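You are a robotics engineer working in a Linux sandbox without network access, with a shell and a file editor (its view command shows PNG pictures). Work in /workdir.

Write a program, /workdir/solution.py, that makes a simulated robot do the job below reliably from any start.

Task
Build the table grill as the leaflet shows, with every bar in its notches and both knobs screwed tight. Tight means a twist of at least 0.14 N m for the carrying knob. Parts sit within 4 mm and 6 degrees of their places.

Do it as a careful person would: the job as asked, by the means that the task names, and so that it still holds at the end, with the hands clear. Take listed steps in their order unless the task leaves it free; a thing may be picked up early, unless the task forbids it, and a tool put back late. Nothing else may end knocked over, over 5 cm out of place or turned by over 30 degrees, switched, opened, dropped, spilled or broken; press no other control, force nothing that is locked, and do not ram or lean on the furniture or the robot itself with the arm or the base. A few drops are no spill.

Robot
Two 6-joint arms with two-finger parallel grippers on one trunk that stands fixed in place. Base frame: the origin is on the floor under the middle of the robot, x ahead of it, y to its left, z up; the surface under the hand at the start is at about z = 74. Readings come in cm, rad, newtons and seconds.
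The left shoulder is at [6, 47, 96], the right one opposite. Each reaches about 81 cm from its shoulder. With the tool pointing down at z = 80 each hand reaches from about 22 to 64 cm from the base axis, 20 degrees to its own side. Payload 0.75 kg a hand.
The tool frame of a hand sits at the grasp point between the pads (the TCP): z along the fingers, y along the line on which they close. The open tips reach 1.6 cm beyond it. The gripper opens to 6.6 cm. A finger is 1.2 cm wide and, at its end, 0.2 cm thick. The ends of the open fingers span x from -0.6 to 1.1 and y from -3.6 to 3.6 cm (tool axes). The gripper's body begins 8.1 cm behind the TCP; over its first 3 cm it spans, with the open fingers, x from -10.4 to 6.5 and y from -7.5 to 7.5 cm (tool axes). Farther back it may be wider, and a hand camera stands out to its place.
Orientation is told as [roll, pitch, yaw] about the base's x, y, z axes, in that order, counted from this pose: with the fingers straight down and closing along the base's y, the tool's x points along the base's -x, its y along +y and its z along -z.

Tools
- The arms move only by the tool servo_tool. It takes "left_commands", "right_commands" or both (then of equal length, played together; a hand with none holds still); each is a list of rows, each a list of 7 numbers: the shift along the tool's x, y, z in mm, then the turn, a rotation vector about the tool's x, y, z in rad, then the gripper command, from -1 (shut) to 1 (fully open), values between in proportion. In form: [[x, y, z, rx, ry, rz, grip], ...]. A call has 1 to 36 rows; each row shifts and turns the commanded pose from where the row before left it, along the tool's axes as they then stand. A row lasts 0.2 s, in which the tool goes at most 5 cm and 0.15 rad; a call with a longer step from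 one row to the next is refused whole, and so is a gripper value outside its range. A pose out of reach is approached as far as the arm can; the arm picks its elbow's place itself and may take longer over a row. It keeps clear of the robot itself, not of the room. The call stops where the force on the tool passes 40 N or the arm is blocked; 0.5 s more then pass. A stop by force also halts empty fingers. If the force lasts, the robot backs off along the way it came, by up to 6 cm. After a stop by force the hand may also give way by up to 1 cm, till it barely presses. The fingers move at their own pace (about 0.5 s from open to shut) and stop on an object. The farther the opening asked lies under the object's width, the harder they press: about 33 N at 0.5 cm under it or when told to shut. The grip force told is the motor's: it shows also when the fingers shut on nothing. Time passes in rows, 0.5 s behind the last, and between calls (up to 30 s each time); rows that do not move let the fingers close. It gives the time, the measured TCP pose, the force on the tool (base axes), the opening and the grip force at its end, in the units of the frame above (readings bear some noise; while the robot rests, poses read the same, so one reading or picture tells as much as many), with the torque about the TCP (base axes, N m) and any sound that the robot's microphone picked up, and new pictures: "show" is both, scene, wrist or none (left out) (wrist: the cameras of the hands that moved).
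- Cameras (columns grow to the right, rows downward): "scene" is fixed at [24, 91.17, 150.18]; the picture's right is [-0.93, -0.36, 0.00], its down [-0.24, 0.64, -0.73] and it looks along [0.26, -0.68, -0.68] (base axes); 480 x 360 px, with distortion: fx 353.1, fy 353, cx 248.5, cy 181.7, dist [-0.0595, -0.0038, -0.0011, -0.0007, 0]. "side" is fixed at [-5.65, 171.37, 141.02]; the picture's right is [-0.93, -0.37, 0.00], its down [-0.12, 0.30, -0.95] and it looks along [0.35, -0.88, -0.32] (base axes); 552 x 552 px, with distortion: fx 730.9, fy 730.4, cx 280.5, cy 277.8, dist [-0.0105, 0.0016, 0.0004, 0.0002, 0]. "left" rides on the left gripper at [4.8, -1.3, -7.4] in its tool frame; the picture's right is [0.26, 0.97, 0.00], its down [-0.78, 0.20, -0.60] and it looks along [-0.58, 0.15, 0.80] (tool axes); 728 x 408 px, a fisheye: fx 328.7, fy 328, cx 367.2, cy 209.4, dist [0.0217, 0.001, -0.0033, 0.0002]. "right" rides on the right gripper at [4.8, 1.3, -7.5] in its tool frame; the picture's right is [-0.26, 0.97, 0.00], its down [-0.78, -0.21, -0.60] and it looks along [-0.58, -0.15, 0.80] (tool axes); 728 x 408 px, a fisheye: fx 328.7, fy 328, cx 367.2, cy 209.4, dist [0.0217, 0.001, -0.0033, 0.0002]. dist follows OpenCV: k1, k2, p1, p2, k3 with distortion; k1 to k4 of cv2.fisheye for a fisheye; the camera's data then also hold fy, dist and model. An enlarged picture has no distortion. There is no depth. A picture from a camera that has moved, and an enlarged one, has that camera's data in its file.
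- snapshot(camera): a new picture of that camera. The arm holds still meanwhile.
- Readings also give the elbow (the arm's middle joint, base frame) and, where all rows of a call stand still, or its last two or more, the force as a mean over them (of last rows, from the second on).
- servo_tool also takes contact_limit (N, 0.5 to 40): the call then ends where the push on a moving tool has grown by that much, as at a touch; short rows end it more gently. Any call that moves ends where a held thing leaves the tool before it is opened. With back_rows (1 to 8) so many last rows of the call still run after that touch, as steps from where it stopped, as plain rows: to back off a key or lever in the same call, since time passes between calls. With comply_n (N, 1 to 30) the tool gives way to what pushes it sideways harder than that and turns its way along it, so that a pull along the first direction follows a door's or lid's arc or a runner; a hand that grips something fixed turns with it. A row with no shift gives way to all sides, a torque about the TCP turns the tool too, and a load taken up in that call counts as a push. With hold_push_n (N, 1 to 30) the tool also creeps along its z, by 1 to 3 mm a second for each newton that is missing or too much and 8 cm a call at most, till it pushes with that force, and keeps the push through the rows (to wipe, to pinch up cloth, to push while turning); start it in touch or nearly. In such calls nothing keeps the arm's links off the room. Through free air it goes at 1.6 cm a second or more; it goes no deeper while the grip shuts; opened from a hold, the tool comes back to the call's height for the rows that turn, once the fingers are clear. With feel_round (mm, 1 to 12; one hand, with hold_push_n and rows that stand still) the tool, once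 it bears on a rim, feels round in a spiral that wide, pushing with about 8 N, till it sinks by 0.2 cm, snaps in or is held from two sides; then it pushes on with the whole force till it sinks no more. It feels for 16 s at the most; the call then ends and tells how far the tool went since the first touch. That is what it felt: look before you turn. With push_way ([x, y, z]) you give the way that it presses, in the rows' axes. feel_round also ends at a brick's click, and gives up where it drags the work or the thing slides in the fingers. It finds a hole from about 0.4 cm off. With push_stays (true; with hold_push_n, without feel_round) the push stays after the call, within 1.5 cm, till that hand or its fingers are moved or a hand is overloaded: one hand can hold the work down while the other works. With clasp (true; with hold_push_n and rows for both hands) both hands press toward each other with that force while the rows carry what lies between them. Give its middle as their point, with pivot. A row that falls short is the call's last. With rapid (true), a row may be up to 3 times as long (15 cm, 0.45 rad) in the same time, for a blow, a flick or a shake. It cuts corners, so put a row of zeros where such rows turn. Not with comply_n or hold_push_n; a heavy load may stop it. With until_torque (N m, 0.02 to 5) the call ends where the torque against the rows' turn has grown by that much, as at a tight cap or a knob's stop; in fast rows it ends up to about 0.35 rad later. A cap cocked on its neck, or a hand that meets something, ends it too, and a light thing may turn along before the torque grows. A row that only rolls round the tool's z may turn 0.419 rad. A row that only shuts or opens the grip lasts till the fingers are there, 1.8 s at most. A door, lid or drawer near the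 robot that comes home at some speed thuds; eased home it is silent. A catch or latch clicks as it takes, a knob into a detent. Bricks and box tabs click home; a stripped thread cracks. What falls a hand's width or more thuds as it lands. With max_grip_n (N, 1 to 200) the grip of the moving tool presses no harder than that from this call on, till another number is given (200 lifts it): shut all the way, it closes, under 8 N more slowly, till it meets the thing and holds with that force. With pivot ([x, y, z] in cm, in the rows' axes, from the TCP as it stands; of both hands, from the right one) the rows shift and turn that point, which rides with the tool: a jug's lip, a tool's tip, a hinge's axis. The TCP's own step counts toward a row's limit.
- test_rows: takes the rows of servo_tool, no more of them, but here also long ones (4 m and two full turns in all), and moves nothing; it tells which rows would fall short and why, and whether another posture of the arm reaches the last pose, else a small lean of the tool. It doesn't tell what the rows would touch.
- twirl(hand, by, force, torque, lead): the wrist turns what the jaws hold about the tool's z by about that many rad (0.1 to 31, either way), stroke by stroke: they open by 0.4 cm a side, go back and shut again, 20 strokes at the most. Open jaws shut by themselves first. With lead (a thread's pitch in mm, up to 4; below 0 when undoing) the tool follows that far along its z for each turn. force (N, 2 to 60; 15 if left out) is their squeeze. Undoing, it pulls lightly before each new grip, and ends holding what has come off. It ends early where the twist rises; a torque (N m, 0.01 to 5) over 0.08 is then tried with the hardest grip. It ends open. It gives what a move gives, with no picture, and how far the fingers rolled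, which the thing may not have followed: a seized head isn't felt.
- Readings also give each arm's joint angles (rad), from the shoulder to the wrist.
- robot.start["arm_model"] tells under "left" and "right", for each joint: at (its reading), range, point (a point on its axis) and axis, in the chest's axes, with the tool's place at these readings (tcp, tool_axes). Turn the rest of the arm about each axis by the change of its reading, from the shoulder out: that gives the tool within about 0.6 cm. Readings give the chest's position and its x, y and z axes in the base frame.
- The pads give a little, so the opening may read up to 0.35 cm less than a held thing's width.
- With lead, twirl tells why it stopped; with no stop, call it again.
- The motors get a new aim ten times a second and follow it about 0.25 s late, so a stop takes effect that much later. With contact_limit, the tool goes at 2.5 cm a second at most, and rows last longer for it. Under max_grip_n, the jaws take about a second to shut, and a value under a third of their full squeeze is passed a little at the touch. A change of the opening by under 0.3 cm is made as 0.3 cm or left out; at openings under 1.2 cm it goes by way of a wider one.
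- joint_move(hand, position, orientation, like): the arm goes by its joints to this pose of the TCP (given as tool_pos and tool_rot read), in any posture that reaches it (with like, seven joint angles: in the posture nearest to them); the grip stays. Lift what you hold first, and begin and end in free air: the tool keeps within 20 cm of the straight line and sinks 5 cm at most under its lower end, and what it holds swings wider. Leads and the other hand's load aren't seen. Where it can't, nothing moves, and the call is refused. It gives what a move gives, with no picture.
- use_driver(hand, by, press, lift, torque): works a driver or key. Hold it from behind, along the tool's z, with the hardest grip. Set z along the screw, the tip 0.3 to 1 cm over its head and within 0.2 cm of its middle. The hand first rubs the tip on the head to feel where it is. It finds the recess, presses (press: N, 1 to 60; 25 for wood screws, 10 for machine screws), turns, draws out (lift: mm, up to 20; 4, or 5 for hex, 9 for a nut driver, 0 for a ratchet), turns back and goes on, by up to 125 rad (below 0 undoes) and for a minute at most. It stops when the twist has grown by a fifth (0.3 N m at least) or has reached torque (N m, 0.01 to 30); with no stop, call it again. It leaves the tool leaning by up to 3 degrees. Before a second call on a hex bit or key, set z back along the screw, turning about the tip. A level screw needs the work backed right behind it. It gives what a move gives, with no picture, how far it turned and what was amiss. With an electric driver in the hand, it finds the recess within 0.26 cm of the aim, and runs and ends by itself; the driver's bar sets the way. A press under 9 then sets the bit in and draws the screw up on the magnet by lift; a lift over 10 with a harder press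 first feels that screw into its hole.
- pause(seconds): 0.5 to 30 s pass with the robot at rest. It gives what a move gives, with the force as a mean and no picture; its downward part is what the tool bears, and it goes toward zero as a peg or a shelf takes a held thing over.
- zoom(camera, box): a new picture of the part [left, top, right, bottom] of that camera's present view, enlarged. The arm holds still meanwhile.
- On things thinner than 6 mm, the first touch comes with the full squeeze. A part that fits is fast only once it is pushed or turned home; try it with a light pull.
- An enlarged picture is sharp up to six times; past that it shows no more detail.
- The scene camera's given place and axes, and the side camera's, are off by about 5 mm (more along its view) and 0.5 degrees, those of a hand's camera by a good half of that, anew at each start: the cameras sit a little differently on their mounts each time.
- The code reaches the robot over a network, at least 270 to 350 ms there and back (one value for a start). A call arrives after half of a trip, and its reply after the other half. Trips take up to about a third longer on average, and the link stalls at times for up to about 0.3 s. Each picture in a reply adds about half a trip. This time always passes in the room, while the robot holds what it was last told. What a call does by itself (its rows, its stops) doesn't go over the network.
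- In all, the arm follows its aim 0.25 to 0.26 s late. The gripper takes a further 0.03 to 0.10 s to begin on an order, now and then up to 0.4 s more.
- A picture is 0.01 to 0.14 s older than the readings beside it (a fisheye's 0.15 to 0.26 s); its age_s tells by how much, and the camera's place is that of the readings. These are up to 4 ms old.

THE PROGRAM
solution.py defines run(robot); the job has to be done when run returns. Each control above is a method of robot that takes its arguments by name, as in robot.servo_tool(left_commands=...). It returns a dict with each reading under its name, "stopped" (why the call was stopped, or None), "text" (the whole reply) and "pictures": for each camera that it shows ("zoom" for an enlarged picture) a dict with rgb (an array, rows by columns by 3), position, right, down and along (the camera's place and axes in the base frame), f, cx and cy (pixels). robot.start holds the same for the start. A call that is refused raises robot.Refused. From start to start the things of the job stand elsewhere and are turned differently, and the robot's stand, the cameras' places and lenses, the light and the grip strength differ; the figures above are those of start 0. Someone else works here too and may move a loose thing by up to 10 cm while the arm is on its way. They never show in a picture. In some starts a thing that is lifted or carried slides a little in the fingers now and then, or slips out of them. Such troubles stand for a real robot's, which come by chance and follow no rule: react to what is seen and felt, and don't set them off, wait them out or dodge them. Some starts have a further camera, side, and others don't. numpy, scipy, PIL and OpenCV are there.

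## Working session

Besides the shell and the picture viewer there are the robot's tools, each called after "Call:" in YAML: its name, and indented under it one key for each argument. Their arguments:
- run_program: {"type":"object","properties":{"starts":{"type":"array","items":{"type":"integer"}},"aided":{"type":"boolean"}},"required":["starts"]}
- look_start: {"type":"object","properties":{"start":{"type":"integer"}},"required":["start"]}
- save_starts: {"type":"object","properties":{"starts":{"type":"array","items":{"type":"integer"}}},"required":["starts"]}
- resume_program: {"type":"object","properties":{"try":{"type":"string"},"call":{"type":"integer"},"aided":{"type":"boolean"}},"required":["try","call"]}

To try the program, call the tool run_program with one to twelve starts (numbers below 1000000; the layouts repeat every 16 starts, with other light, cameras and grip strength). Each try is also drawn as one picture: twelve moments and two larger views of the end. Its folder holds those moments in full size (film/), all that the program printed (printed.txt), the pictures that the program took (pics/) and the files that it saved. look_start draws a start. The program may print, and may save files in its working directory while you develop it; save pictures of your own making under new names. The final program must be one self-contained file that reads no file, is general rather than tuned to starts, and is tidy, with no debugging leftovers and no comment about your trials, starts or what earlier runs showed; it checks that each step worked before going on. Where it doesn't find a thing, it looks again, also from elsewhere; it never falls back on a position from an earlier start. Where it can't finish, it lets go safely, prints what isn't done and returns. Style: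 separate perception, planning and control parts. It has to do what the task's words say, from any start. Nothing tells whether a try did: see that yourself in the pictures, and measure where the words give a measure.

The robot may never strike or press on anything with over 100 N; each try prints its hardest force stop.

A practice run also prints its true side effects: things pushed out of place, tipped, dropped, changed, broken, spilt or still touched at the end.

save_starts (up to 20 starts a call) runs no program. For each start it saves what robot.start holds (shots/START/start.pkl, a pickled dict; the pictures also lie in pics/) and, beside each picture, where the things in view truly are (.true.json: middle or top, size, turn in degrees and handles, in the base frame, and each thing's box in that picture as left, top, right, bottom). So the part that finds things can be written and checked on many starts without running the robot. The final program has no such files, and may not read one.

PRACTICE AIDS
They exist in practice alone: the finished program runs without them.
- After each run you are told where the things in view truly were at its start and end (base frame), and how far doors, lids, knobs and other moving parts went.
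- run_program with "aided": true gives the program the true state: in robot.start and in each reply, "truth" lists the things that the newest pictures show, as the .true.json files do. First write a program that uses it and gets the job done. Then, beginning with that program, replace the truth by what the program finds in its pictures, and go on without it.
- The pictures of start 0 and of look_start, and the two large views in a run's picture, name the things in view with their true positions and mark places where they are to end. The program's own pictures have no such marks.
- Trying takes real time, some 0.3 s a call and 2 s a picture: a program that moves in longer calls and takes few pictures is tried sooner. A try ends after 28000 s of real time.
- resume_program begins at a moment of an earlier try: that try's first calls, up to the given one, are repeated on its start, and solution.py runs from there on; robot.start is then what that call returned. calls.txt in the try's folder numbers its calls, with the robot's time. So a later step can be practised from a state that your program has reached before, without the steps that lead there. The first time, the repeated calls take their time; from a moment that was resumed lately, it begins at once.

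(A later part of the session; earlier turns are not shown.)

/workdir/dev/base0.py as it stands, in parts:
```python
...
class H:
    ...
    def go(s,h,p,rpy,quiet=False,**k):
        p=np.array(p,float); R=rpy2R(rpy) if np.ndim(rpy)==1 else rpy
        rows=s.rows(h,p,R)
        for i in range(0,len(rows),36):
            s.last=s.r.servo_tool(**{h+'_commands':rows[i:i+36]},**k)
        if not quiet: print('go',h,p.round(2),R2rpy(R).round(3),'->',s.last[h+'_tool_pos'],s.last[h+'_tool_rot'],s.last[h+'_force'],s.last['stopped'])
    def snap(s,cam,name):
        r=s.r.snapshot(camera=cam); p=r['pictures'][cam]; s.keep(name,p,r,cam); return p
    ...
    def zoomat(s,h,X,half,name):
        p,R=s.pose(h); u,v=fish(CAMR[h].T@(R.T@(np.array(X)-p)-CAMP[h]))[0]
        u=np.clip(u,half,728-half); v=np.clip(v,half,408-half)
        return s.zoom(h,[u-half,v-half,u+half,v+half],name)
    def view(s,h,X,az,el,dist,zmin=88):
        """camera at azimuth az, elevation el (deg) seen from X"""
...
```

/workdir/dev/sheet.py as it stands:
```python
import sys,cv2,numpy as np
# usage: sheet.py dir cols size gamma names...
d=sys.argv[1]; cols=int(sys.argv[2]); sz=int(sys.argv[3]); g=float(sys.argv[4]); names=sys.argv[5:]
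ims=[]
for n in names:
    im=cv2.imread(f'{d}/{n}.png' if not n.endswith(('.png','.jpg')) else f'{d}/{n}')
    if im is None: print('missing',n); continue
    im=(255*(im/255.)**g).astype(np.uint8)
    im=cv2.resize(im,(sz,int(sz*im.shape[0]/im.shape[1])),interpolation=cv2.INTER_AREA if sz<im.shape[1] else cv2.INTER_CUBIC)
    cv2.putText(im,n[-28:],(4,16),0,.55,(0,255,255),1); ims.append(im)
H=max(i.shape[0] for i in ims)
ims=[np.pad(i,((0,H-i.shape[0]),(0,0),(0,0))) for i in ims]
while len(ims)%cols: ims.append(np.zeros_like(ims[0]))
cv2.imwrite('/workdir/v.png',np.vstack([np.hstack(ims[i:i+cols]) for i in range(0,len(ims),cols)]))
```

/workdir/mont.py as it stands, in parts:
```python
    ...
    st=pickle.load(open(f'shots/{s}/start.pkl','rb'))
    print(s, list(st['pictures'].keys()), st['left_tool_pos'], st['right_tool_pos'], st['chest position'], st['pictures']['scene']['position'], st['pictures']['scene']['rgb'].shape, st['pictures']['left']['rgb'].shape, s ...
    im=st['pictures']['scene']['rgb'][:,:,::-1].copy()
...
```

View /workdir/v.png

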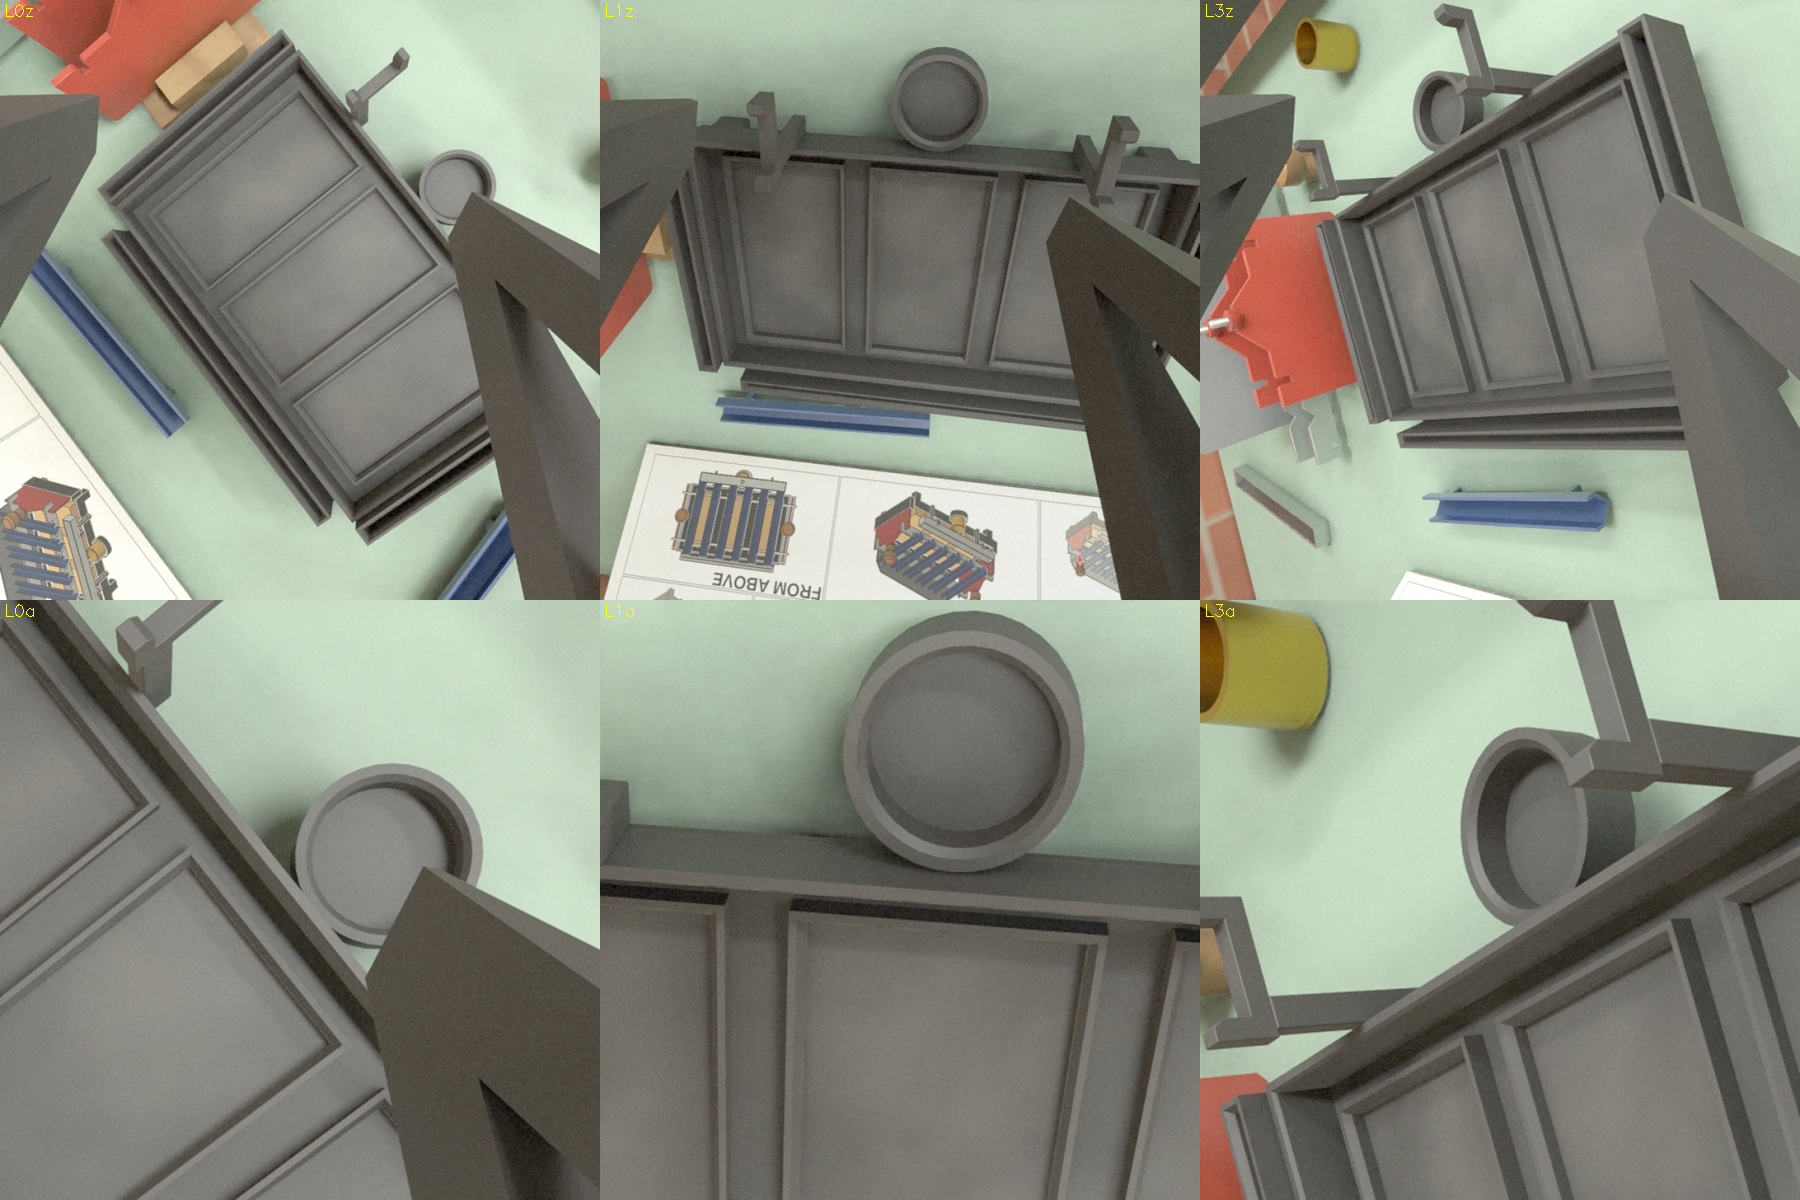

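```bash
cd /workdir; cat dev/base0.py > solution.py; cat >> solution.py <<'EOF'
def run(robot):
    h=H(robot)
    def V(hand,name,X,az,el,d,half,zmin=88):
        X=np.array(X,float)
        if h.view(hand,X,az,el,d,zmin):
            h.zoomat(hand,X,half,name)
    h.go('right',[25,-45,108],[0,0,0])
    V('left','F0',[40,-18.5,80.4],90,35,36,90,90)
    V('left','F1',[40,-18.5,80.4],120,35,36,90,90)
    V('left','B0',[53,37.9,75],180,85,24,125,85)
    V('left','B1',[57.7,45.5,75],90,35,22,130,80)
    V('left','B2',[47.5,18.3,75],200,35,24,90,82)
    V('left','B3',[47.5,18.3,75],-70,35,24,120,82)
    V('left','B4',[57.7,45.5,75],180,30,24,70,80)
    h.go('left',[30,30,100],[0,0,0])
    V('right','P0',[40,-35.3,80],-90,30,32,140,82)
    V('right','P1',[40,-27,78],180,45,32,140,88)
    V('right','P2',[40,-27,78],180,85,32,140,92)
    V('right','P3',[40,-27,78],140,45,32,140,92)
    V('right','G0',[59.2,-45.5,75],180,80,26,140,85)
    V('right','G1',[59.2,-45.5,75],170,35,24,150,80)
    V('right','G2',[59.2,-45.5,75],-110,35,24,100,80)
    h.go('right',[35,-45,100],[0,0,0])
    h.go('right',[30,-25,100],[0,0,0])
    V('right','C0',[23.3,-12.7,75.6],-60,45,24,50,88)
    h.go('right',[30,-12,102],[0,0.5,0]); h.snap('right','K0')
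    h.go('right',[30,-12,96],[-0.0,0.0,0]); 
    h.go('left',[32,8,100],[-1.0,0.0,0]); 
    h.zoomat('left',[30,-12,100],130,'H0'); h.snap('left','H0s')
EOF
```

```text
(no output)
```

Call:
run_program:
  starts: [3]
  aided: true

```text
start 3: the program ran to its end; ended at 81 s after 49 calls; force stops 0; side effects: none; picture: runs/006_start3/film.png
truly, at the start (base frame, cm): grill firebox middle [40.6, -1.7, 78.1], turned -89.0 degrees; fire brick middle [28.8, 47.0, 75.3], turned -161.0 degrees; fire brick middle [25.5, 33.0, 75.3], turned 91.0 degrees; fire brick middle [26.9, 16.7, 75.3], turned -99.0 degrees; end frame middle [40.0, -18.5, 80.4], turned 0.0 degrees; notched bearer middle [40.0, -27.1, 76.2], turned 0.0 degrees; end frame middle [40.0, -22.8, 80.4], turned 0.0 degrees; notched bearer middle [40.0, -31.1, 76.2], turned 0.0 degrees; grill bar middle [53.0, 37.9, 75.0], turned -90.0 degrees; grill bar middle [57.7, 45.5, 75.0], turned 92.0 degrees; grill bar middle [48.1, 32.6, 75.0], turned -80.0 degrees; grill bar middle [45.3, 27.1, 75.0], turned -89.0 degrees; grill bar middle [55.6, -7.5, 75.0], turned -175.0 degrees; grill bar middle [47.5, 18.3, 75.0], turned 110.0 degrees; grease cup middle [23.3, -12.7, 75.6], turned 45.0 degrees; grease gutter middle [59.2, -45.5, 74.8], turned 76.0 degrees
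truly, at the end (base frame, cm): grill firebox middle [40.6, -1.7, 78.1], turned -89.0 degrees; fire brick middle [28.8, 47.0, 75.3], turned -161.0 degrees; fire brick middle [25.5, 33.0, 75.3], turned 91.0 degrees; fire brick middle [26.9, 16.7, 75.3], turned -99.0 degrees; end frame middle [40.0, -18.5, 80.4], turned 0.0 degrees; notched bearer middle [40.0, -27.1, 76.2], turned 0.0 degrees; end frame middle [40.0, -22.8, 80.4], turned 0.0 degrees; notched bearer middle [40.0, -31.1, 76.2], turned 0.0 degrees; grill bar middle [53.0, 37.9, 75.0], turned -90.0 degrees; grill bar middle [57.7, 45.5, 75.0], turned 92.0 degrees; grill bar middle [48.1, 32.6, 75.0], turned -80.0 degrees; grill bar middle [45.3, 27.1, 75.0], turned -89.0 degrees; grill bar middle [55.6, -7.5, 75.0], turned -175.0 degrees; grill bar middle [47.5, 18.3, 75.0], turned 110.0 degrees; grease cup middle [23.3, -12.7, 75.6], turned 45.0 degrees; grease gutter middle [59.2, -45.5, 74.8], turned 76.0 degrees
go right [ 25. -45. 108.] [0. 0. 0.] -> [25.1, -44.98, 107.94] [0.011, -0.002, -0.004] [2.0, 0.4, 1.3] None
no view left [47.5 18.3 75. ] [-70.  35.] 24
go left [ 30.  30. 100.] [0. 0. 0.] -> [30.06, 30.36, 99.45] [0.023, -0.011, 0.0] [0.5, -1.2, -1.5] None
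go right [ 35. -45. 100.] [0. 0. 0.] -> [35.38, -45.24, 99.52] [0.001, 0.003, -0.004] [4.2, 0.0, 0.4] None
go right [ 30. -25. 100.] [0. 0. 0.] -> [29.56, -25.33, 100.17] [-0.01, -0.007, -0.003] [-1.1, -2.0, -2.3] None
no view right [ 23.3 -12.7  75.6] [-60.  45.] 24
go right [ 30. -12. 102.] [0.  0.5 0. ] -> [30.22, -11.91, 102.01] [-0.01, 0.489, -0.004] [-4.1, -3.4, -2.9] None
go right [ 30. -12.  96.] [0. 0. 0.] -> [29.96, -11.6, 95.06] [-0.016, 0.031, 0.002] [3.4, 3.9, -0.3] None
go left [ 32.   8. 100.] [-1.  0.  0.] -> [31.97, 8.05, 101.28] [-1.005, -0.017, -0.003] [-1.1, 1.3, 0.4] None
```

```bash
cd /workdir; python3 dev/sheet.py runs/006_start3 4 480 0.7 F0 F1 B0 B1 B2 B3 B4 P0 P1 P2 P3 G0
```

```text
missing B3[ WARN:0@0.114] global loadsave.cpp:275 findDecoder imread_('runs/006_start3/B3.png'): can't open/read file: check file path/integrity
```

View /workdir/v.png

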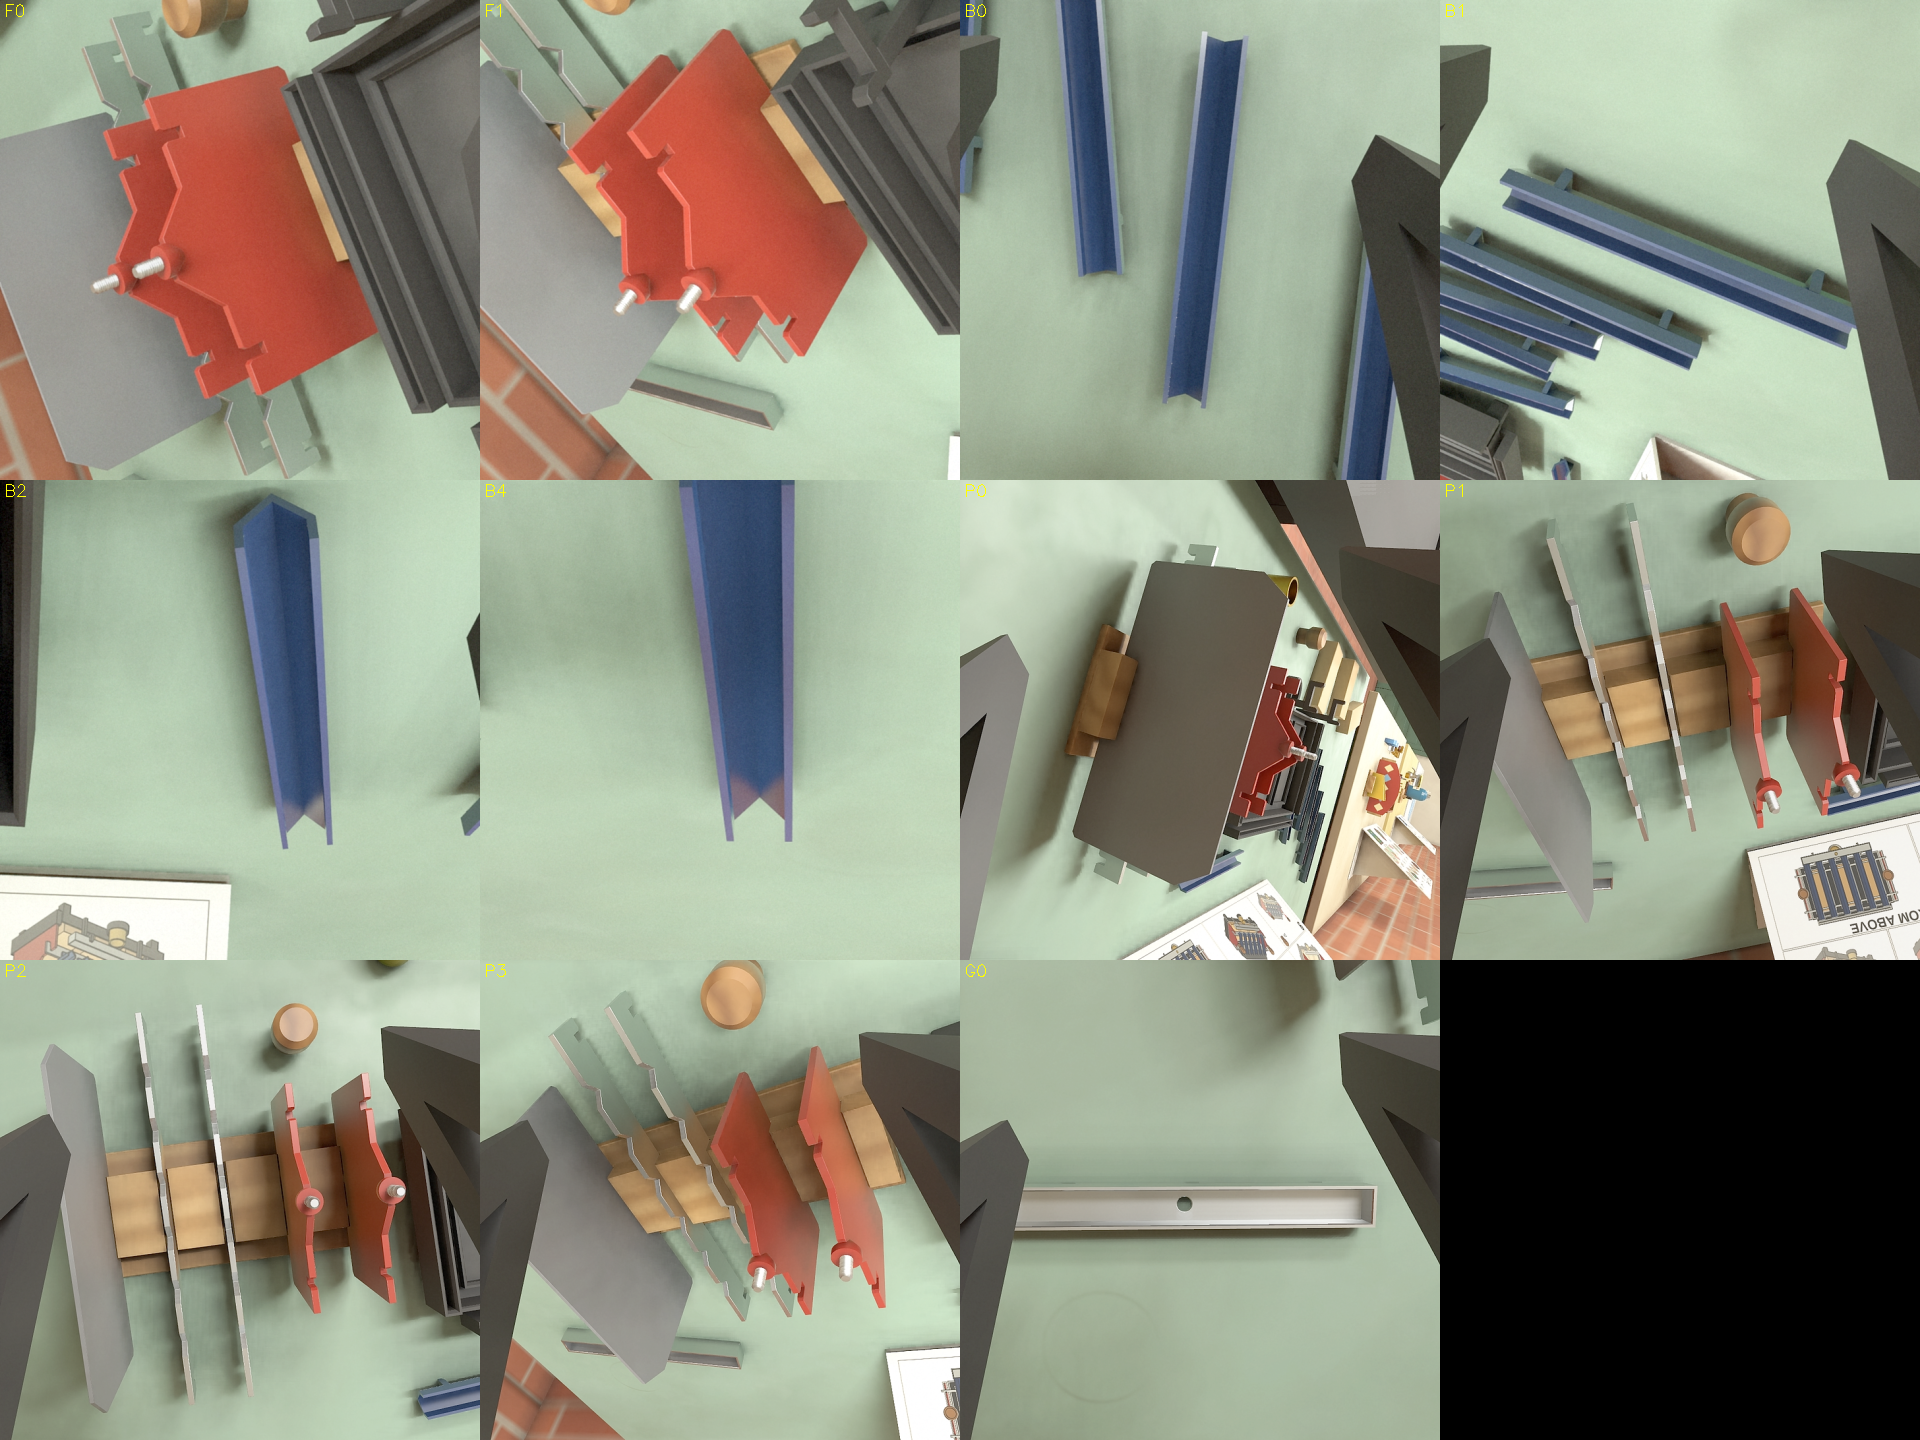

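```bash
cd /workdir; cat > dev/ortho.py <<'EOF'
import sys,pickle,numpy as np,cv2
def load(f):
    d=pickle.load(open(f,'rb')); p=d['pic']; return p,np.c_[p['right'],p['down'],p['along']],np.array(p['position'])
def ortho(p,R,c,o,ex,ey,xr,yr,ppc=30,g=0.6,grid=1):
    xs=np.arange(xr[0],xr[1],1/ppc); ys=np.arange(yr[1],yr[0],-1/ppc)
    X=np.array(o)+xs[None,:,None]*np.array(ex)+ys[:,None,None]*np.array(ey)
    C=(X-c)@R; u=p['cx']+p['f']*C[...,0]/C[...,2]; v=p['cy']+p['f']*C[...,1]/C[...,2]
    im=cv2.remap(p['rgb'][:,:,::-1],u.astype('f4'),v.astype('f4'),cv2.INTER_CUBIC)
    im=(255*(im/255.)**g).astype('u1'); ov=im.copy()
    for x in np.arange(np.ceil(xr[0]),xr[1],grid):
        k=int(round((x-xr[0])*ppc)); cv2.line(ov,(k,0),(k,im.shape[0]),(255,255,0),1)
    for y in np.arange(np.ceil(yr[0]),yr[1],grid):
        k=int(round((yr[1]-y)*ppc)); cv2.line(ov,(0,k),(im.shape[1],k),(255,255,0),1)
    im=cv2.addWeighted(im,.75,ov,.25,0)
    for x in np.arange(np.ceil(xr[0]),xr[1],grid): cv2.putText(im,'%g'%x,(int((x-xr[0])*ppc)+1,10),0,.35,(0,0,255),1)
    for y in np.arange(np.ceil(yr[0]),yr[1],grid): cv2.putText(im,'%g'%y,(1,int((yr[1]-y)*ppc)-1),0,.35,(0,0,255),1)
    return im
EOF
python3 - <<'EOF'
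import sys; sys.path.insert(0,'/workdir/dev')
from ortho import *
a=np.radians(-89); ex=np.array([np.cos(a),np.sin(a),0]); ey=np.array([-np.sin(a),np.cos(a),0])
ims=[]
for n in ['L0z','R0z','L1z','R1z']:
    p,R,c=load(f'/workdir/runs/005_start3/{n}.pkl')
    ims.append(ortho(p,R,c,[40.6,-1.7,77.5],ex,ey,(-16,16),(-13,13),28))
cv2.imwrite('/workdir/v.png',np.vstack([np.hstack(ims[:2]),np.hstack(ims[2:])]))
EOF
```

```text
(no output)
```

View /workdir/v.png

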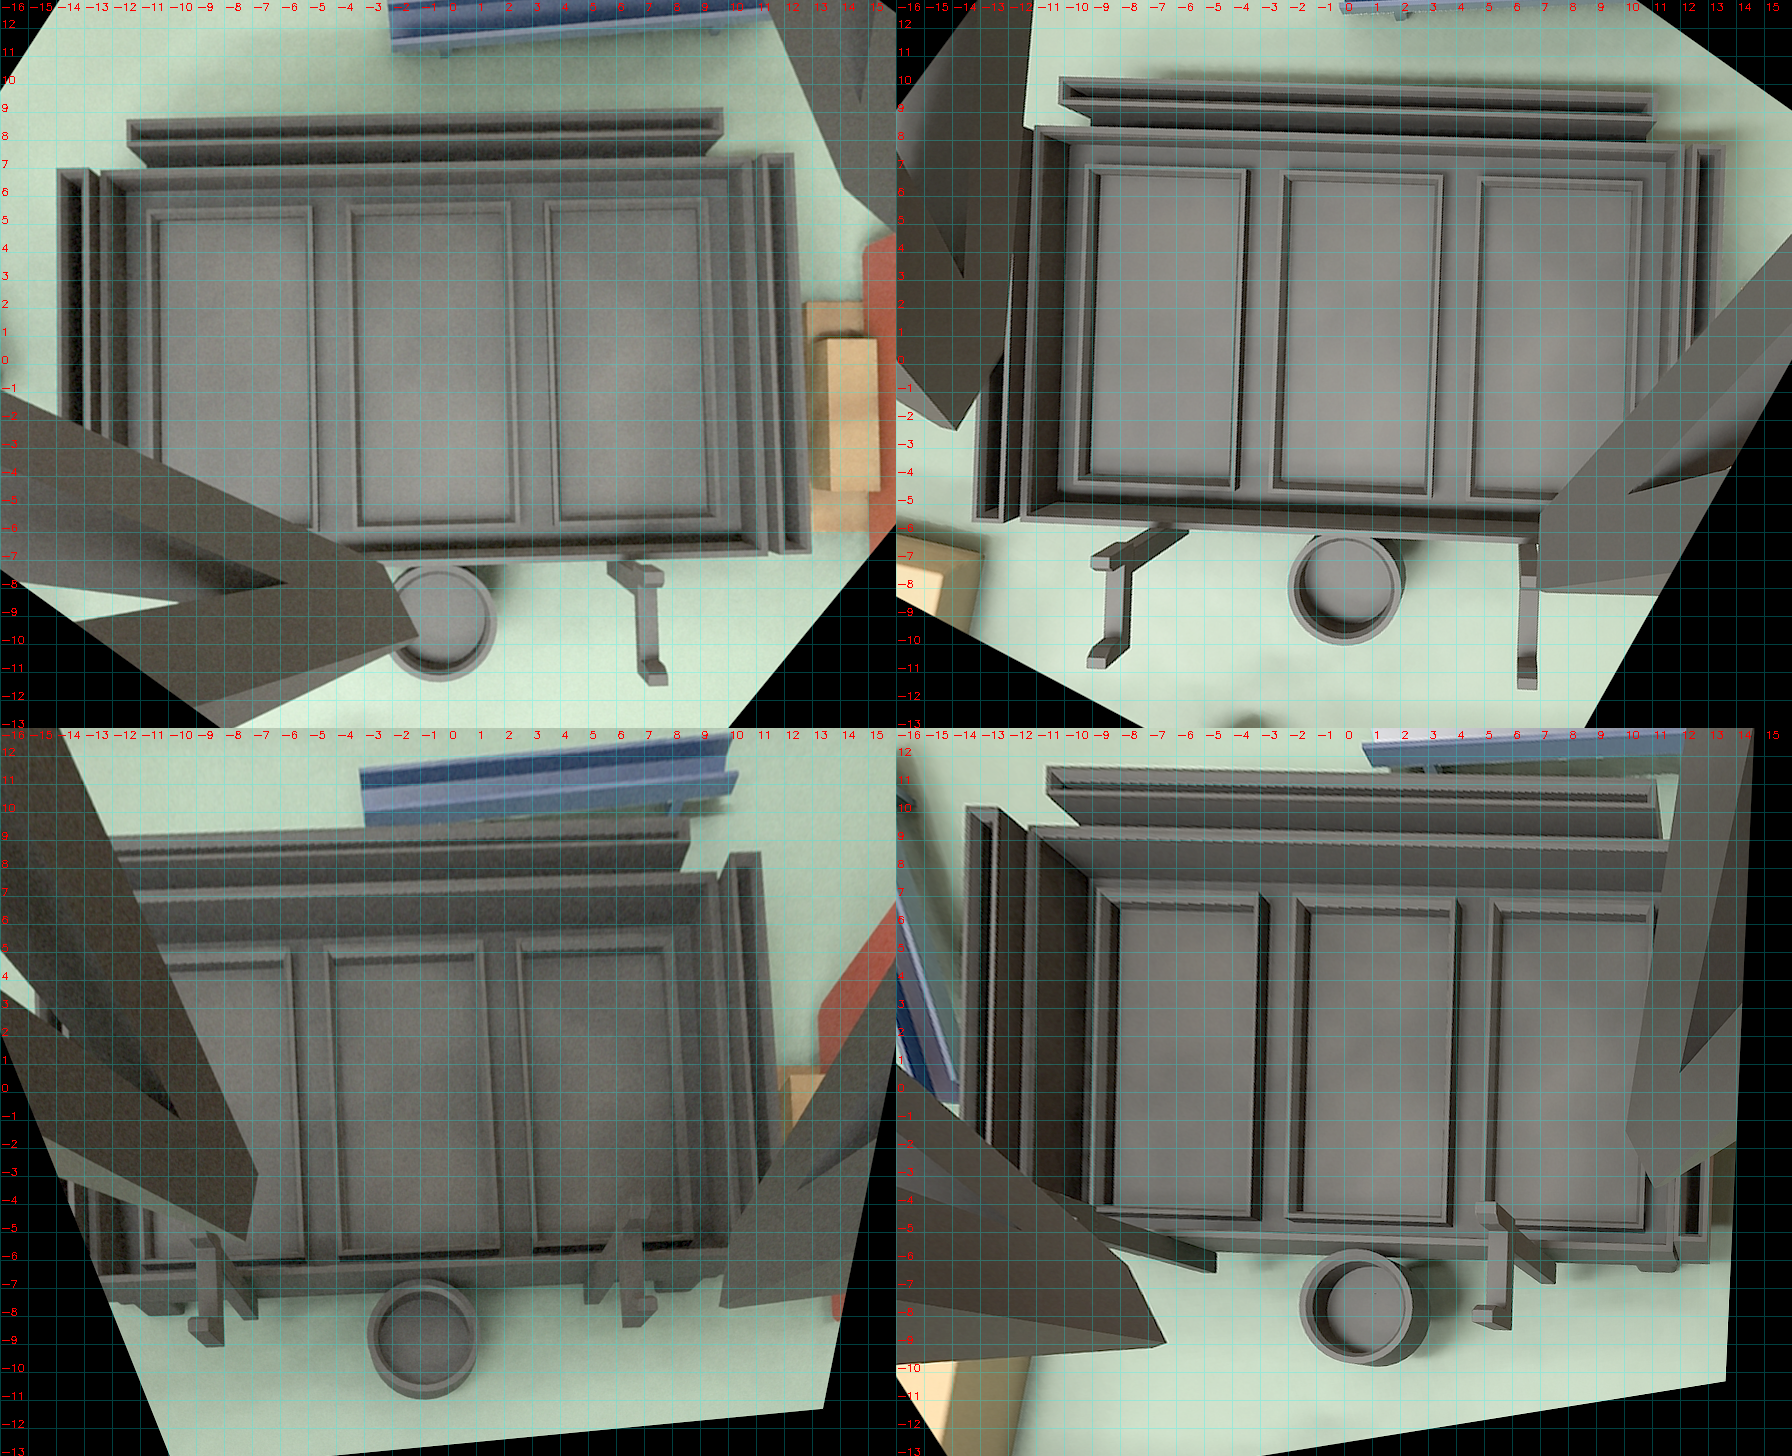

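```bash
cd /workdir; cat > dev/geo.py <<'EOF'
import numpy as np, cv2
from scipy.spatial.transform import Rotation

def unit(v): 
    v=np.asarray(v,float); return v/(np.linalg.norm(v,axis=-1,keepdims=True)+1e-12)
def rot(v): return cv2.Rodrigues(np.asarray(v,float))[0]
def rotvec(R): return Rotation.from_matrix(R).as_rotvec()
def pose(R=np.eye(3),p=(0,0,0)):
    T=np.eye(4); T[:3,:3]=R; T[:3,3]=p; return T
def inv(T): return pose(T[:3,:3].T,-T[:3,:3].T@T[:3,3])
def apply(T,X): return np.asarray(X,float)@T[:3,:3].T+T[:3,3]
def twist(d): return pose(rot(d[3:]),d[:3])
def untwist(T): return np.r_[T[:3,3],rotvec(T[:3,:3])]

class Solid:
    """convex body between two matching polygons"""
    def __init__(s,a,b,round_=False,seen=True):
        s.a=np.asarray(a,float); s.b=np.asarray(b,float); s.round=round_; s.seen=seen
    def edges(s):
        a,b=s.a,s.b; an,bn=np.roll(a,-1,0),np.roll(b,-1,0)
        return np.r_[a,b,a],np.r_[an,bn,b]
    def planes(s):
        a,b=s.a,s.b; an,bn=np.roll(a,-1,0),np.roll(b,-1,0); mid=(a.mean(0)+b.mean(0))/2
        n=np.r_[np.cross(bn-a,b-an),[np.cross(a,an).sum(0)],[np.cross(b,bn).sum(0)]]; n=unit(n)
        p=np.r_[(a+an+b+bn)/4,[a.mean(0)],[b.mean(0)]]
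        n*=np.sign(((p-mid)*n).sum(1))[:,None]
        return np.c_[n,-(n*p).sum(1)]
def prism(poly,lo,hi,axis=2):
    poly=np.asarray(poly,float); return Solid(np.insert(poly,axis,lo,1),np.insert(poly,axis,hi,1))
def box(x0,x1,y0,y1,z0,z1): return prism([(x0,y0),(x1,y0),(x1,y1),(x0,y1)],z0,z1)
def cone(r0,r1,z0,z1,c=(0,0),n=20):
    t=np.arange(n)*2*np.pi/n; u=np.c_[np.cos(t),np.sin(t)]
    return Solid(np.insert(c+r0*u,2,z0,1),np.insert(c+r1*u,2,z1,1),True)
def tube(ri,ro,z0,z1,c=(0,0),n=20):
    t=np.arange(n+1)*2*np.pi/n; u=np.c_[np.cos(t),np.sin(t)]; out=[]
    for i in range(n):
        q=prism(c+np.array([ri*u[i],ro*u[i],ro*u[i+1],ri*u[i+1]]),z0,z1); q.round=True; out.append(q)
    return out
def walls(x0,x1,y0,y1,z0,z1,t):
    return [box(x0,x0+t,y0,y1,z0,z1),box(x1-t,x1,y0,y1,z0,z1),box(x0+t,x1-t,y0,y0+t,z0,z1),box(x0+t,x1-t,y1-t,y1,z0,z1)]

class Shape:
    def __init__(s,solids,step=0.5):
        s.solids=solids; pl=[q.planes() for q in solids]
        s.planes=np.concatenate(pl); s.first=np.cumsum([0]+[len(p) for p in pl[:-1]])
        E=[q.edges() for q in solids]; A=np.concatenate([e[0] for e in E]); B=np.concatenate([e[1] for e in E])
        soft=np.concatenate([(np.arange(3*len(q.a))>=2*len(q.a))&q.round for q in solids])
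        seen=np.concatenate([np.full(3*len(q.a),q.seen) for q in solids])
        L=np.linalg.norm(B-A,axis=1); n=np.where((L>.15)&seen,np.maximum(1,np.round(L/step)),0).astype(int)
        e=np.repeat(np.arange(len(A)),n); t=np.concatenate([(np.arange(k)+.5)/k for k in n if k])
        X=A[e]+t[:,None]*(B-A)[e]; D=unit(B-A)[e]
        u=unit(np.cross(D,[.31,.53,.79])); v=np.cross(D,u); ang=np.arange(48)*np.pi/24+.013
        ring=np.cos(ang)[None,:,None]*u[:,None]+np.sin(ang)[None,:,None]*v[:,None]
        ins=np.stack([s.depth(X+.01*ring[:,k])<0 for k in range(48)],1); cnt=ins.sum(1)
        keep=((cnt>0)&(cnt<46)&(np.abs(cnt-24)>2))|(soft[e]&(cnt<30))
        out=unit(-(ring*ins[:,:,None]).sum(1))
        _,ui=np.unique(np.c_[X,np.abs(D)].round(2),axis=0,return_index=True); m=np.zeros(len(X),bool); m[ui]=True; keep&=m
        s.X,s.D,s.out,s.soft,s.convex,s.e,s.t,s.len=X[keep],D[keep],out[keep],soft[e][keep],cnt[keep]<24,e[keep],t[keep],(L/np.maximum(n,1))[e][keep]
    def depth(s,X):
        return np.maximum.reduceat(X@s.planes[:,:3].T+s.planes[:,3],s.first,1).min(1)
    def hides(s,c,X,grow=0.):
        P=s.planes.astype('f4'); d0=P[:,:3]@c.astype('f4')+P[:,3]-np.float32(grow); dd=(X-c).astype('f4')@P[:,:3].T
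        with np.errstate(divide='ignore',invalid='ignore'): t=-d0/dd
        tin=np.maximum.reduceat(np.where(dd<0,t,0),s.first,1); tout=np.minimum.reduceat(np.where(dd>=0,t,1),s.first,1)
        return (np.maximum(tin,0)<np.minimum(tout,1)).any(1)
    def visible(s,c):
        X=s.X+.004*s.out; ray=unit(X-c)
        ok=(~s.soft|(np.abs((ray*s.out).sum(1))<.16))&(np.abs((ray*s.D).sum(1))<.985)
        i=np.flatnonzero(ok); return i[~s.hides(c,X[i])]

class View:
    def __init__(s,pic):
        s.pic=pic; s.rgb=pic['rgb']; s.h,s.w=s.rgb.shape[:2]
        R=np.c_[pic['right'],pic['down'],pic['along']]; u,_,vt=np.linalg.svd(R); s.T=pose(u@vt,pic['position'])
        s.f=np.array([pic['f'],pic.get('fy',pic['f'])]); s.c=np.array([pic['cx'],pic['cy']]); s.model=pic.get('model'); s.k=pic.get('dist')
        s.img=cv2.GaussianBlur(np.sqrt(s.rgb.astype('f4')+4)*8,(0,0),.8)
    def project(s,X):
        k=s.k
        if s.model=='fisheye':
            r=np.hypot(X[...,0],X[...,1])+1e-9; t=np.arctan2(r,X[...,2]); q=t*t
            xy=X[...,:2]*(t*(1+q*(k[0]+q*(k[1]+q*(k[2]+q*k[3]))))/r)[...,None]
        else:
            xy=X[...,:2]/np.maximum(X[...,2:],1e-3)
            if s.model=='radial':
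                x,y=xy[...,0],xy[...,1]; q=np.minimum(x*x+y*y,1.5); g=1+q*(k[0]+q*(k[1]+q*k[4]))
                xy=np.stack([x*g+2*k[2]*x*y+k[3]*(q+2*x*x),y*g+k[2]*(q+2*y*y)+2*k[3]*x*y],-1)
        return xy*s.f+s.c
    def inside(s,uv,m=4): return (uv[:,0]>m)&(uv[:,1]>m)&(uv[:,0]<s.w-1-m)&(uv[:,1]<s.h-1-m)
    def profile(s,uv,n,K,along=2.):
        """edge strength along normals, offsets -K..K"""
        t=np.c_[-n[:,1],n[:,0]]; k=np.arange(-K-1,K+2); acc=0
        for a in (-1,-.5,0,.5,1):
            P=(uv+t*np.reshape(a*along,(-1,1)))[:,None]+k[None,:,None]*n[:,None]; P=P.astype('f4')
            acc=acc+cv2.remap(s.img,P[...,0],P[...,1],cv2.INTER_LINEAR,borderMode=cv2.BORDER_REPLICATE)
        g=(acc[:,2:]-acc[:,:-2])/10; lum=g.mean(2)
        return np.sqrt(lum**2+((g-lum[...,None])**2).sum(2))
def peaks(G,sig,floor=.35):
    K=G.shape[1]//2; a,b,c=G[:,:-2],G[:,1:-1],G[:,2:]; k=np.arange(-K+1,K)
    off=k+np.clip(.5*(a-c)/np.minimum(a-2*b+c,-1e-6),-.5,.5)
    sc=np.where((b>=a)&(b>c)&(b>floor),np.sqrt(b/(b+2))*np.exp(-.5*(off/sig)**2),0); j=sc.argmax(1); i=np.arange(len(G))
    return off[i,j],np.where(sc[i,j]>1e-3,b[i,j],0)
def draw(view,shape,T,g=.6,col=(0,255,0),im=None,sc=1):
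    if im is None:
        im=(255*(view.rgb[:,:,::-1]/255.)**g).astype('u1'); im=cv2.resize(im,None,fx=sc,fy=sc,interpolation=cv2.INTER_CUBIC)
    i=shape.visible(inv(T)[:3,3]); h=shape.D[i]*shape.len[i,None]*.25
    a=view.project(apply(T,shape.X[i]-h)); b=view.project(apply(T,shape.X[i]+h)); ok=view.inside(a,-20)&(apply(T,shape.X[i])[:,2]>1)
    for p,q in zip(a[ok],b[ok]): cv2.line(im,tuple((((p+.5)*sc-.5)*16).astype(int)),tuple((((q+.5)*sc-.5)*16).astype(int)),col,1,cv2.LINE_AA,4)
    return im
EOF
cat > dev/pfit.py <<'EOF'
from geo import *
import pickle
def loadv(f):
    d=pickle.load(open(f,'rb')); v=View(d['pic']); v.meta=d; v.name=f.split('/')[-1][:-4]; v.cam=d['cam']; return v
def setup(view,shape,T,mask=None):
    i=shape.visible(inv(T)[:3,3]); Xc=apply(T,shape.X[i]); uv=view.project(Xc)
    ok=view.inside(uv)&(Xc[:,2]>1)
    i,Xc,uv=i[ok],Xc[ok],uv[ok]
    if getattr(view,'mask',None) is not None:
        ok=view.mask[uv[:,1].astype(int),uv[:,0].astype(int)]==0; i,Xc,uv=i[ok],Xc[ok],uv[ok]
    t=view.project(Xc+.01*shape.D[i]@T[:3,:3].T)-uv; L=np.linalg.norm(t,axis=1)*100*shape.len[i]; t=unit(t); n=np.c_[t[:,1],-t[:,0]]
    G=np.stack([((view.project(Xc+.01*T[:3,k])-uv)*n).sum(1)*100 for k in range(3)],1)
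    J=np.c_[G,np.cross(shape.X[i],G)]
    return i,uv,n,G,J,L
def coarse(view,shape,T,sig,rounds=(12,7,4,2.5,1.5),N=3000,seed=0):
    """annealed random search; sig: std of twist in object frame"""
    rng=np.random.default_rng(seed); C=np.diag(np.array(sig,float)**2)
    for b in rounds:
        i,uv,n,G,J,L=setup(view,shape,T)
        if len(i)>500: k=rng.choice(len(i),500,replace=False); uv,n,J=uv[k],n[k],J[k]
        K=int(min(80,3*np.sqrt(np.einsum('ij,jk,ik->i',J,C,J).mean())+4*b)); P=view.profile(uv,n,K,3); P=P/(P+1.5)
        P=cv2.GaussianBlur(P,(0,1),b/2); P-=cv2.GaussianBlur(P,(0,1),b*3)*.7
        m=np.zeros(6); Cc=C.copy()
        for it in range(4):
            d=rng.multivariate_normal(m,Cc,N); k=np.clip(np.rint(d@J.T).astype(int)+K,0,2*K)
            sc=P[np.arange(len(J)),k].mean(1); top=d[np.argsort(-sc)[:N//40]]; m=top.mean(0); Cc=np.cov(top.T)*1.5+C*1e-4
        T=T@twist(m); C=C*.35
    return T
def refine(view,shape,T,sigs=(3,2,1.5,1.2,1.2)):
    for sg in sigs:
        i,uv,n,G,J,L=setup(view,shape,T); r,st=peaks(view.profile(uv,n,int(3*sg)+2,np.clip(L/2,1,5)),sg)
        d=np.zeros(6)
        for _ in range(4):
            w=st/(st+1)/(1+((r-J@d)/(.5*sg))**2)**2; d=np.linalg.solve(J.T@(J*w[:,None])+np.diag([.3]*3+[300]*3),J.T@(w*r))
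        T=T@twist(d)
    return T,np.mean((np.abs(r)<1)&(st>0))
def bundle(build,P,free,obs,sigs,step=.5,prior=.3,verbose=True):
    """obs: list of [view,T]; T changed in place"""
    P=dict(P); P0=dict(P)
    for sg in sigs:
        S=Shape(build(P),step)
        def pts(P):
            E=[q.edges() for q in build(P)]; A=np.concatenate([e[0] for e in E]); B=np.concatenate([e[1] for e in E]); return A[S.e]+S.t[:,None]*(B-A)[S.e]
        dX=np.stack([(pts({**P,k:P[k]+.001})-S.X)*1000 for k in free],2)
        rows=[];R=[];W=[];nf=len(free); n=nf+6*len(obs)
        for j,(v,T) in enumerate(obs):
            i,uv,nn,G,J,L=setup(v,S,T); r,st=peaks(v.profile(uv,nn,int(3*sg)+2,np.clip(L/2,1,5)),sg)
            A=np.zeros((len(i),n)); A[:,:nf]=np.einsum('ij,ijk->ik',G,dX[i]); A[:,nf+6*j:nf+6*j+6]=J; rows.append(A); R.append(r); W.append(st/(st+1))
        A=np.concatenate(rows); r=np.concatenate(R); w0=np.concatenate(W); d=np.zeros(n)
        H0=np.diag([1/prior**2]*nf+([1]*3+[1000]*3)*len(obs)); b0=np.r_[[(P0[k]-P[k])/prior**2 for k in free],np.zeros(n-nf)]
        for _ in range(5):
            w=w0/(1+((r-A@d)/(.5*sg))**2)**2; Hh=A.T@(A*w[:,None])+H0; d=np.linalg.solve(Hh,A.T@(w*r)+b0)
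        for k,x in zip(free,d): P[k]+=x
        for j,o in enumerate(obs): o[1]=o[1]@twist(d[nf+6*j:nf+6*j+6])
    sd=np.sqrt(np.diag(np.linalg.inv(Hh)))
    if verbose:
        print(' '.join('%s=%.3f(%.3f)'%(k,P[k],s) for k,s in zip(free,sd)))
        print('inliers',[round(float(np.mean((np.abs(r_)<1)&(w_>0))),2) for r_,w_ in zip(R,W)])
    return P
def sheet(ims,cols,f='/workdir/v.png',sz=None):
    if sz: ims=[cv2.resize(i,(sz,int(sz*i.shape[0]/i.shape[1])),interpolation=cv2.INTER_AREA) for i in ims]
    H=max(i.shape[0] for i in ims); W=max(i.shape[1] for i in ims)
    ims=[np.pad(i,((0,H-i.shape[0]),(0,W-i.shape[1]),(0,0))) for i in ims]
    while len(ims)%cols: ims.append(np.zeros_like(ims[0]))
    cv2.imwrite(f,np.vstack([np.hstack(ims[i:i+cols]) for i in range(0,len(ims),cols)]))
EOF
cat > dev/fb.py <<'EOF'
from pfit import *
P=dict(bx=11.2,by=6.9,wt=.3,z0=1.6,zf=2.0,zw=3.6,ex=12.6,ew=1.05,et=.25,ey=6.8,ez=4.4,ez0=1.6,
 kx=10.4,ky=8.5,kw=.85,kt=.25,kz=4.4,kz0=1.6,pp=7.0,px=2.95,py=5.85,pt=.25,pz=2.5,
 ry=-9.0,ro=2.1,ri=1.75,rz=3.3,rz0=1.6,rf=2.0,hx=6.5,hw=.3,hy0=-7.5,hy1=-6.9,hz=6.7,ht=.6,hy2=-11.3,hb=8.2,hf=8.0,hbw=.4,hfw=.4,hby=-7.2,fx=10.2,fy=6.2,fw=.8)
def build(P):
    g=type('P',(),P); S=[box(-g.bx,g.bx,-g.by,g.by,g.z0,g.zf)]+walls(-g.bx,g.bx,-g.by,g.by,g.zf,g.zw,g.wt)
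    for s in (-1,1):
        a,b=sorted([s*g.ex,s*(g.ex-g.ew)]); S+=walls(a,b,-g.ey,g.ey,g.ez0,g.ez,g.et)
        x=s*g.hx
        S+=[box(x-g.hw,x+g.hw,g.hy0,g.hy1,g.z0,g.hz-g.ht),box(x-g.hw,x+g.hw,g.hy2,g.hy1,g.hz-g.ht,g.hz),box(x-g.hw,x+g.hw,g.hy2,g.hy2+g.hfw,g.hz,g.hf),box(x-g.hw,x+g.hw,g.hby-g.hbw,g.hby,g.hz,g.hb)]
        for t in (-1,1): S.append(box(s*g.fx-g.fw,s*g.fx+g.fw,t*g.fy-g.fw,t*g.fy+g.fw,0,g.z0))
    S+=walls(-g.kx,g.kx,g.ky-g.kw,g.ky,g.kz0,g.kz,g.kt)
    for k in (-1,0,1): S+=walls(k*g.pp-g.px,k*g.pp+g.px,-g.py,g.py,g.zf,g.pz,g.pt)
    S+=tube(g.ri,g.ro,g.rf,g.rz,(0,g.ry))+[cone(g.ro,g.ro,g.rz0,g.rf,(0,g.ry))]
    return S
if __name__=='__main__':
    S=Shape(build(P)); print(len(S.X),len(S.planes))
    Tw=pose(rot([0,0,np.radians(-89)]),[42,-1.7,74]); obs=[]
    import time
    for n in 'L0z L1z L2z L3z L4z R0z R1z R2z'.split():
        v=loadv(f'/workdir/runs/005_start3/{n}.pkl'); t=time.time()
        T=coarse(v,S,inv(v.T)@Tw,[.8,.8,.5,.02,.02,.02]); T,q=refine(v,S,T); obs.append([v,T]); print(n,q,untwist(inv(Tw)@v.T@T).round(3),time.time()-t)
    pickle.dump([(v.name,T) for v,T in obs],open('/workdir/dev/fb_T.pkl','wb'))
    sheet([draw(v,S,T) for v,T in obs[:6]],3,sz=640)
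EOF
cd dev; python3 fb.py
```

```text
3005 388
L0z 0.5171637591446258 [-0.548 -1.498  0.883 -0.085  0.013  0.025] 0.3988809585571289
L1z 0.4323529411764706 [-1.304 -1.21   0.181 -0.049  0.012  0.047] 0.38295650482177734
L2z 0.41871078151739877 [-0.855 -0.845 -0.048 -0.054 -0.02   0.041] 0.3822951316833496
L3z 0.4526191877575044 [-0.883 -0.627  1.267 -0.039  0.004  0.027] 0.38857483863830566
L4z 0.44481419855795895 [-0.88  -1.184  1.174 -0.04   0.016  0.018] 0.4044454097747803
R0z 0.4449489216799092 [ 0.458  0.017  1.013  0.074 -0.045 -0.037] 0.39716410636901855
R1z 0.45089285714285715 [ 0.953 -0.068  0.816  0.002  0.007 -0.031] 0.37602996826171875
R2z 0.47392290249433106 [ 1.228  0.2    0.427  0.006 -0.027 -0.029] 0.3745260238647461
```

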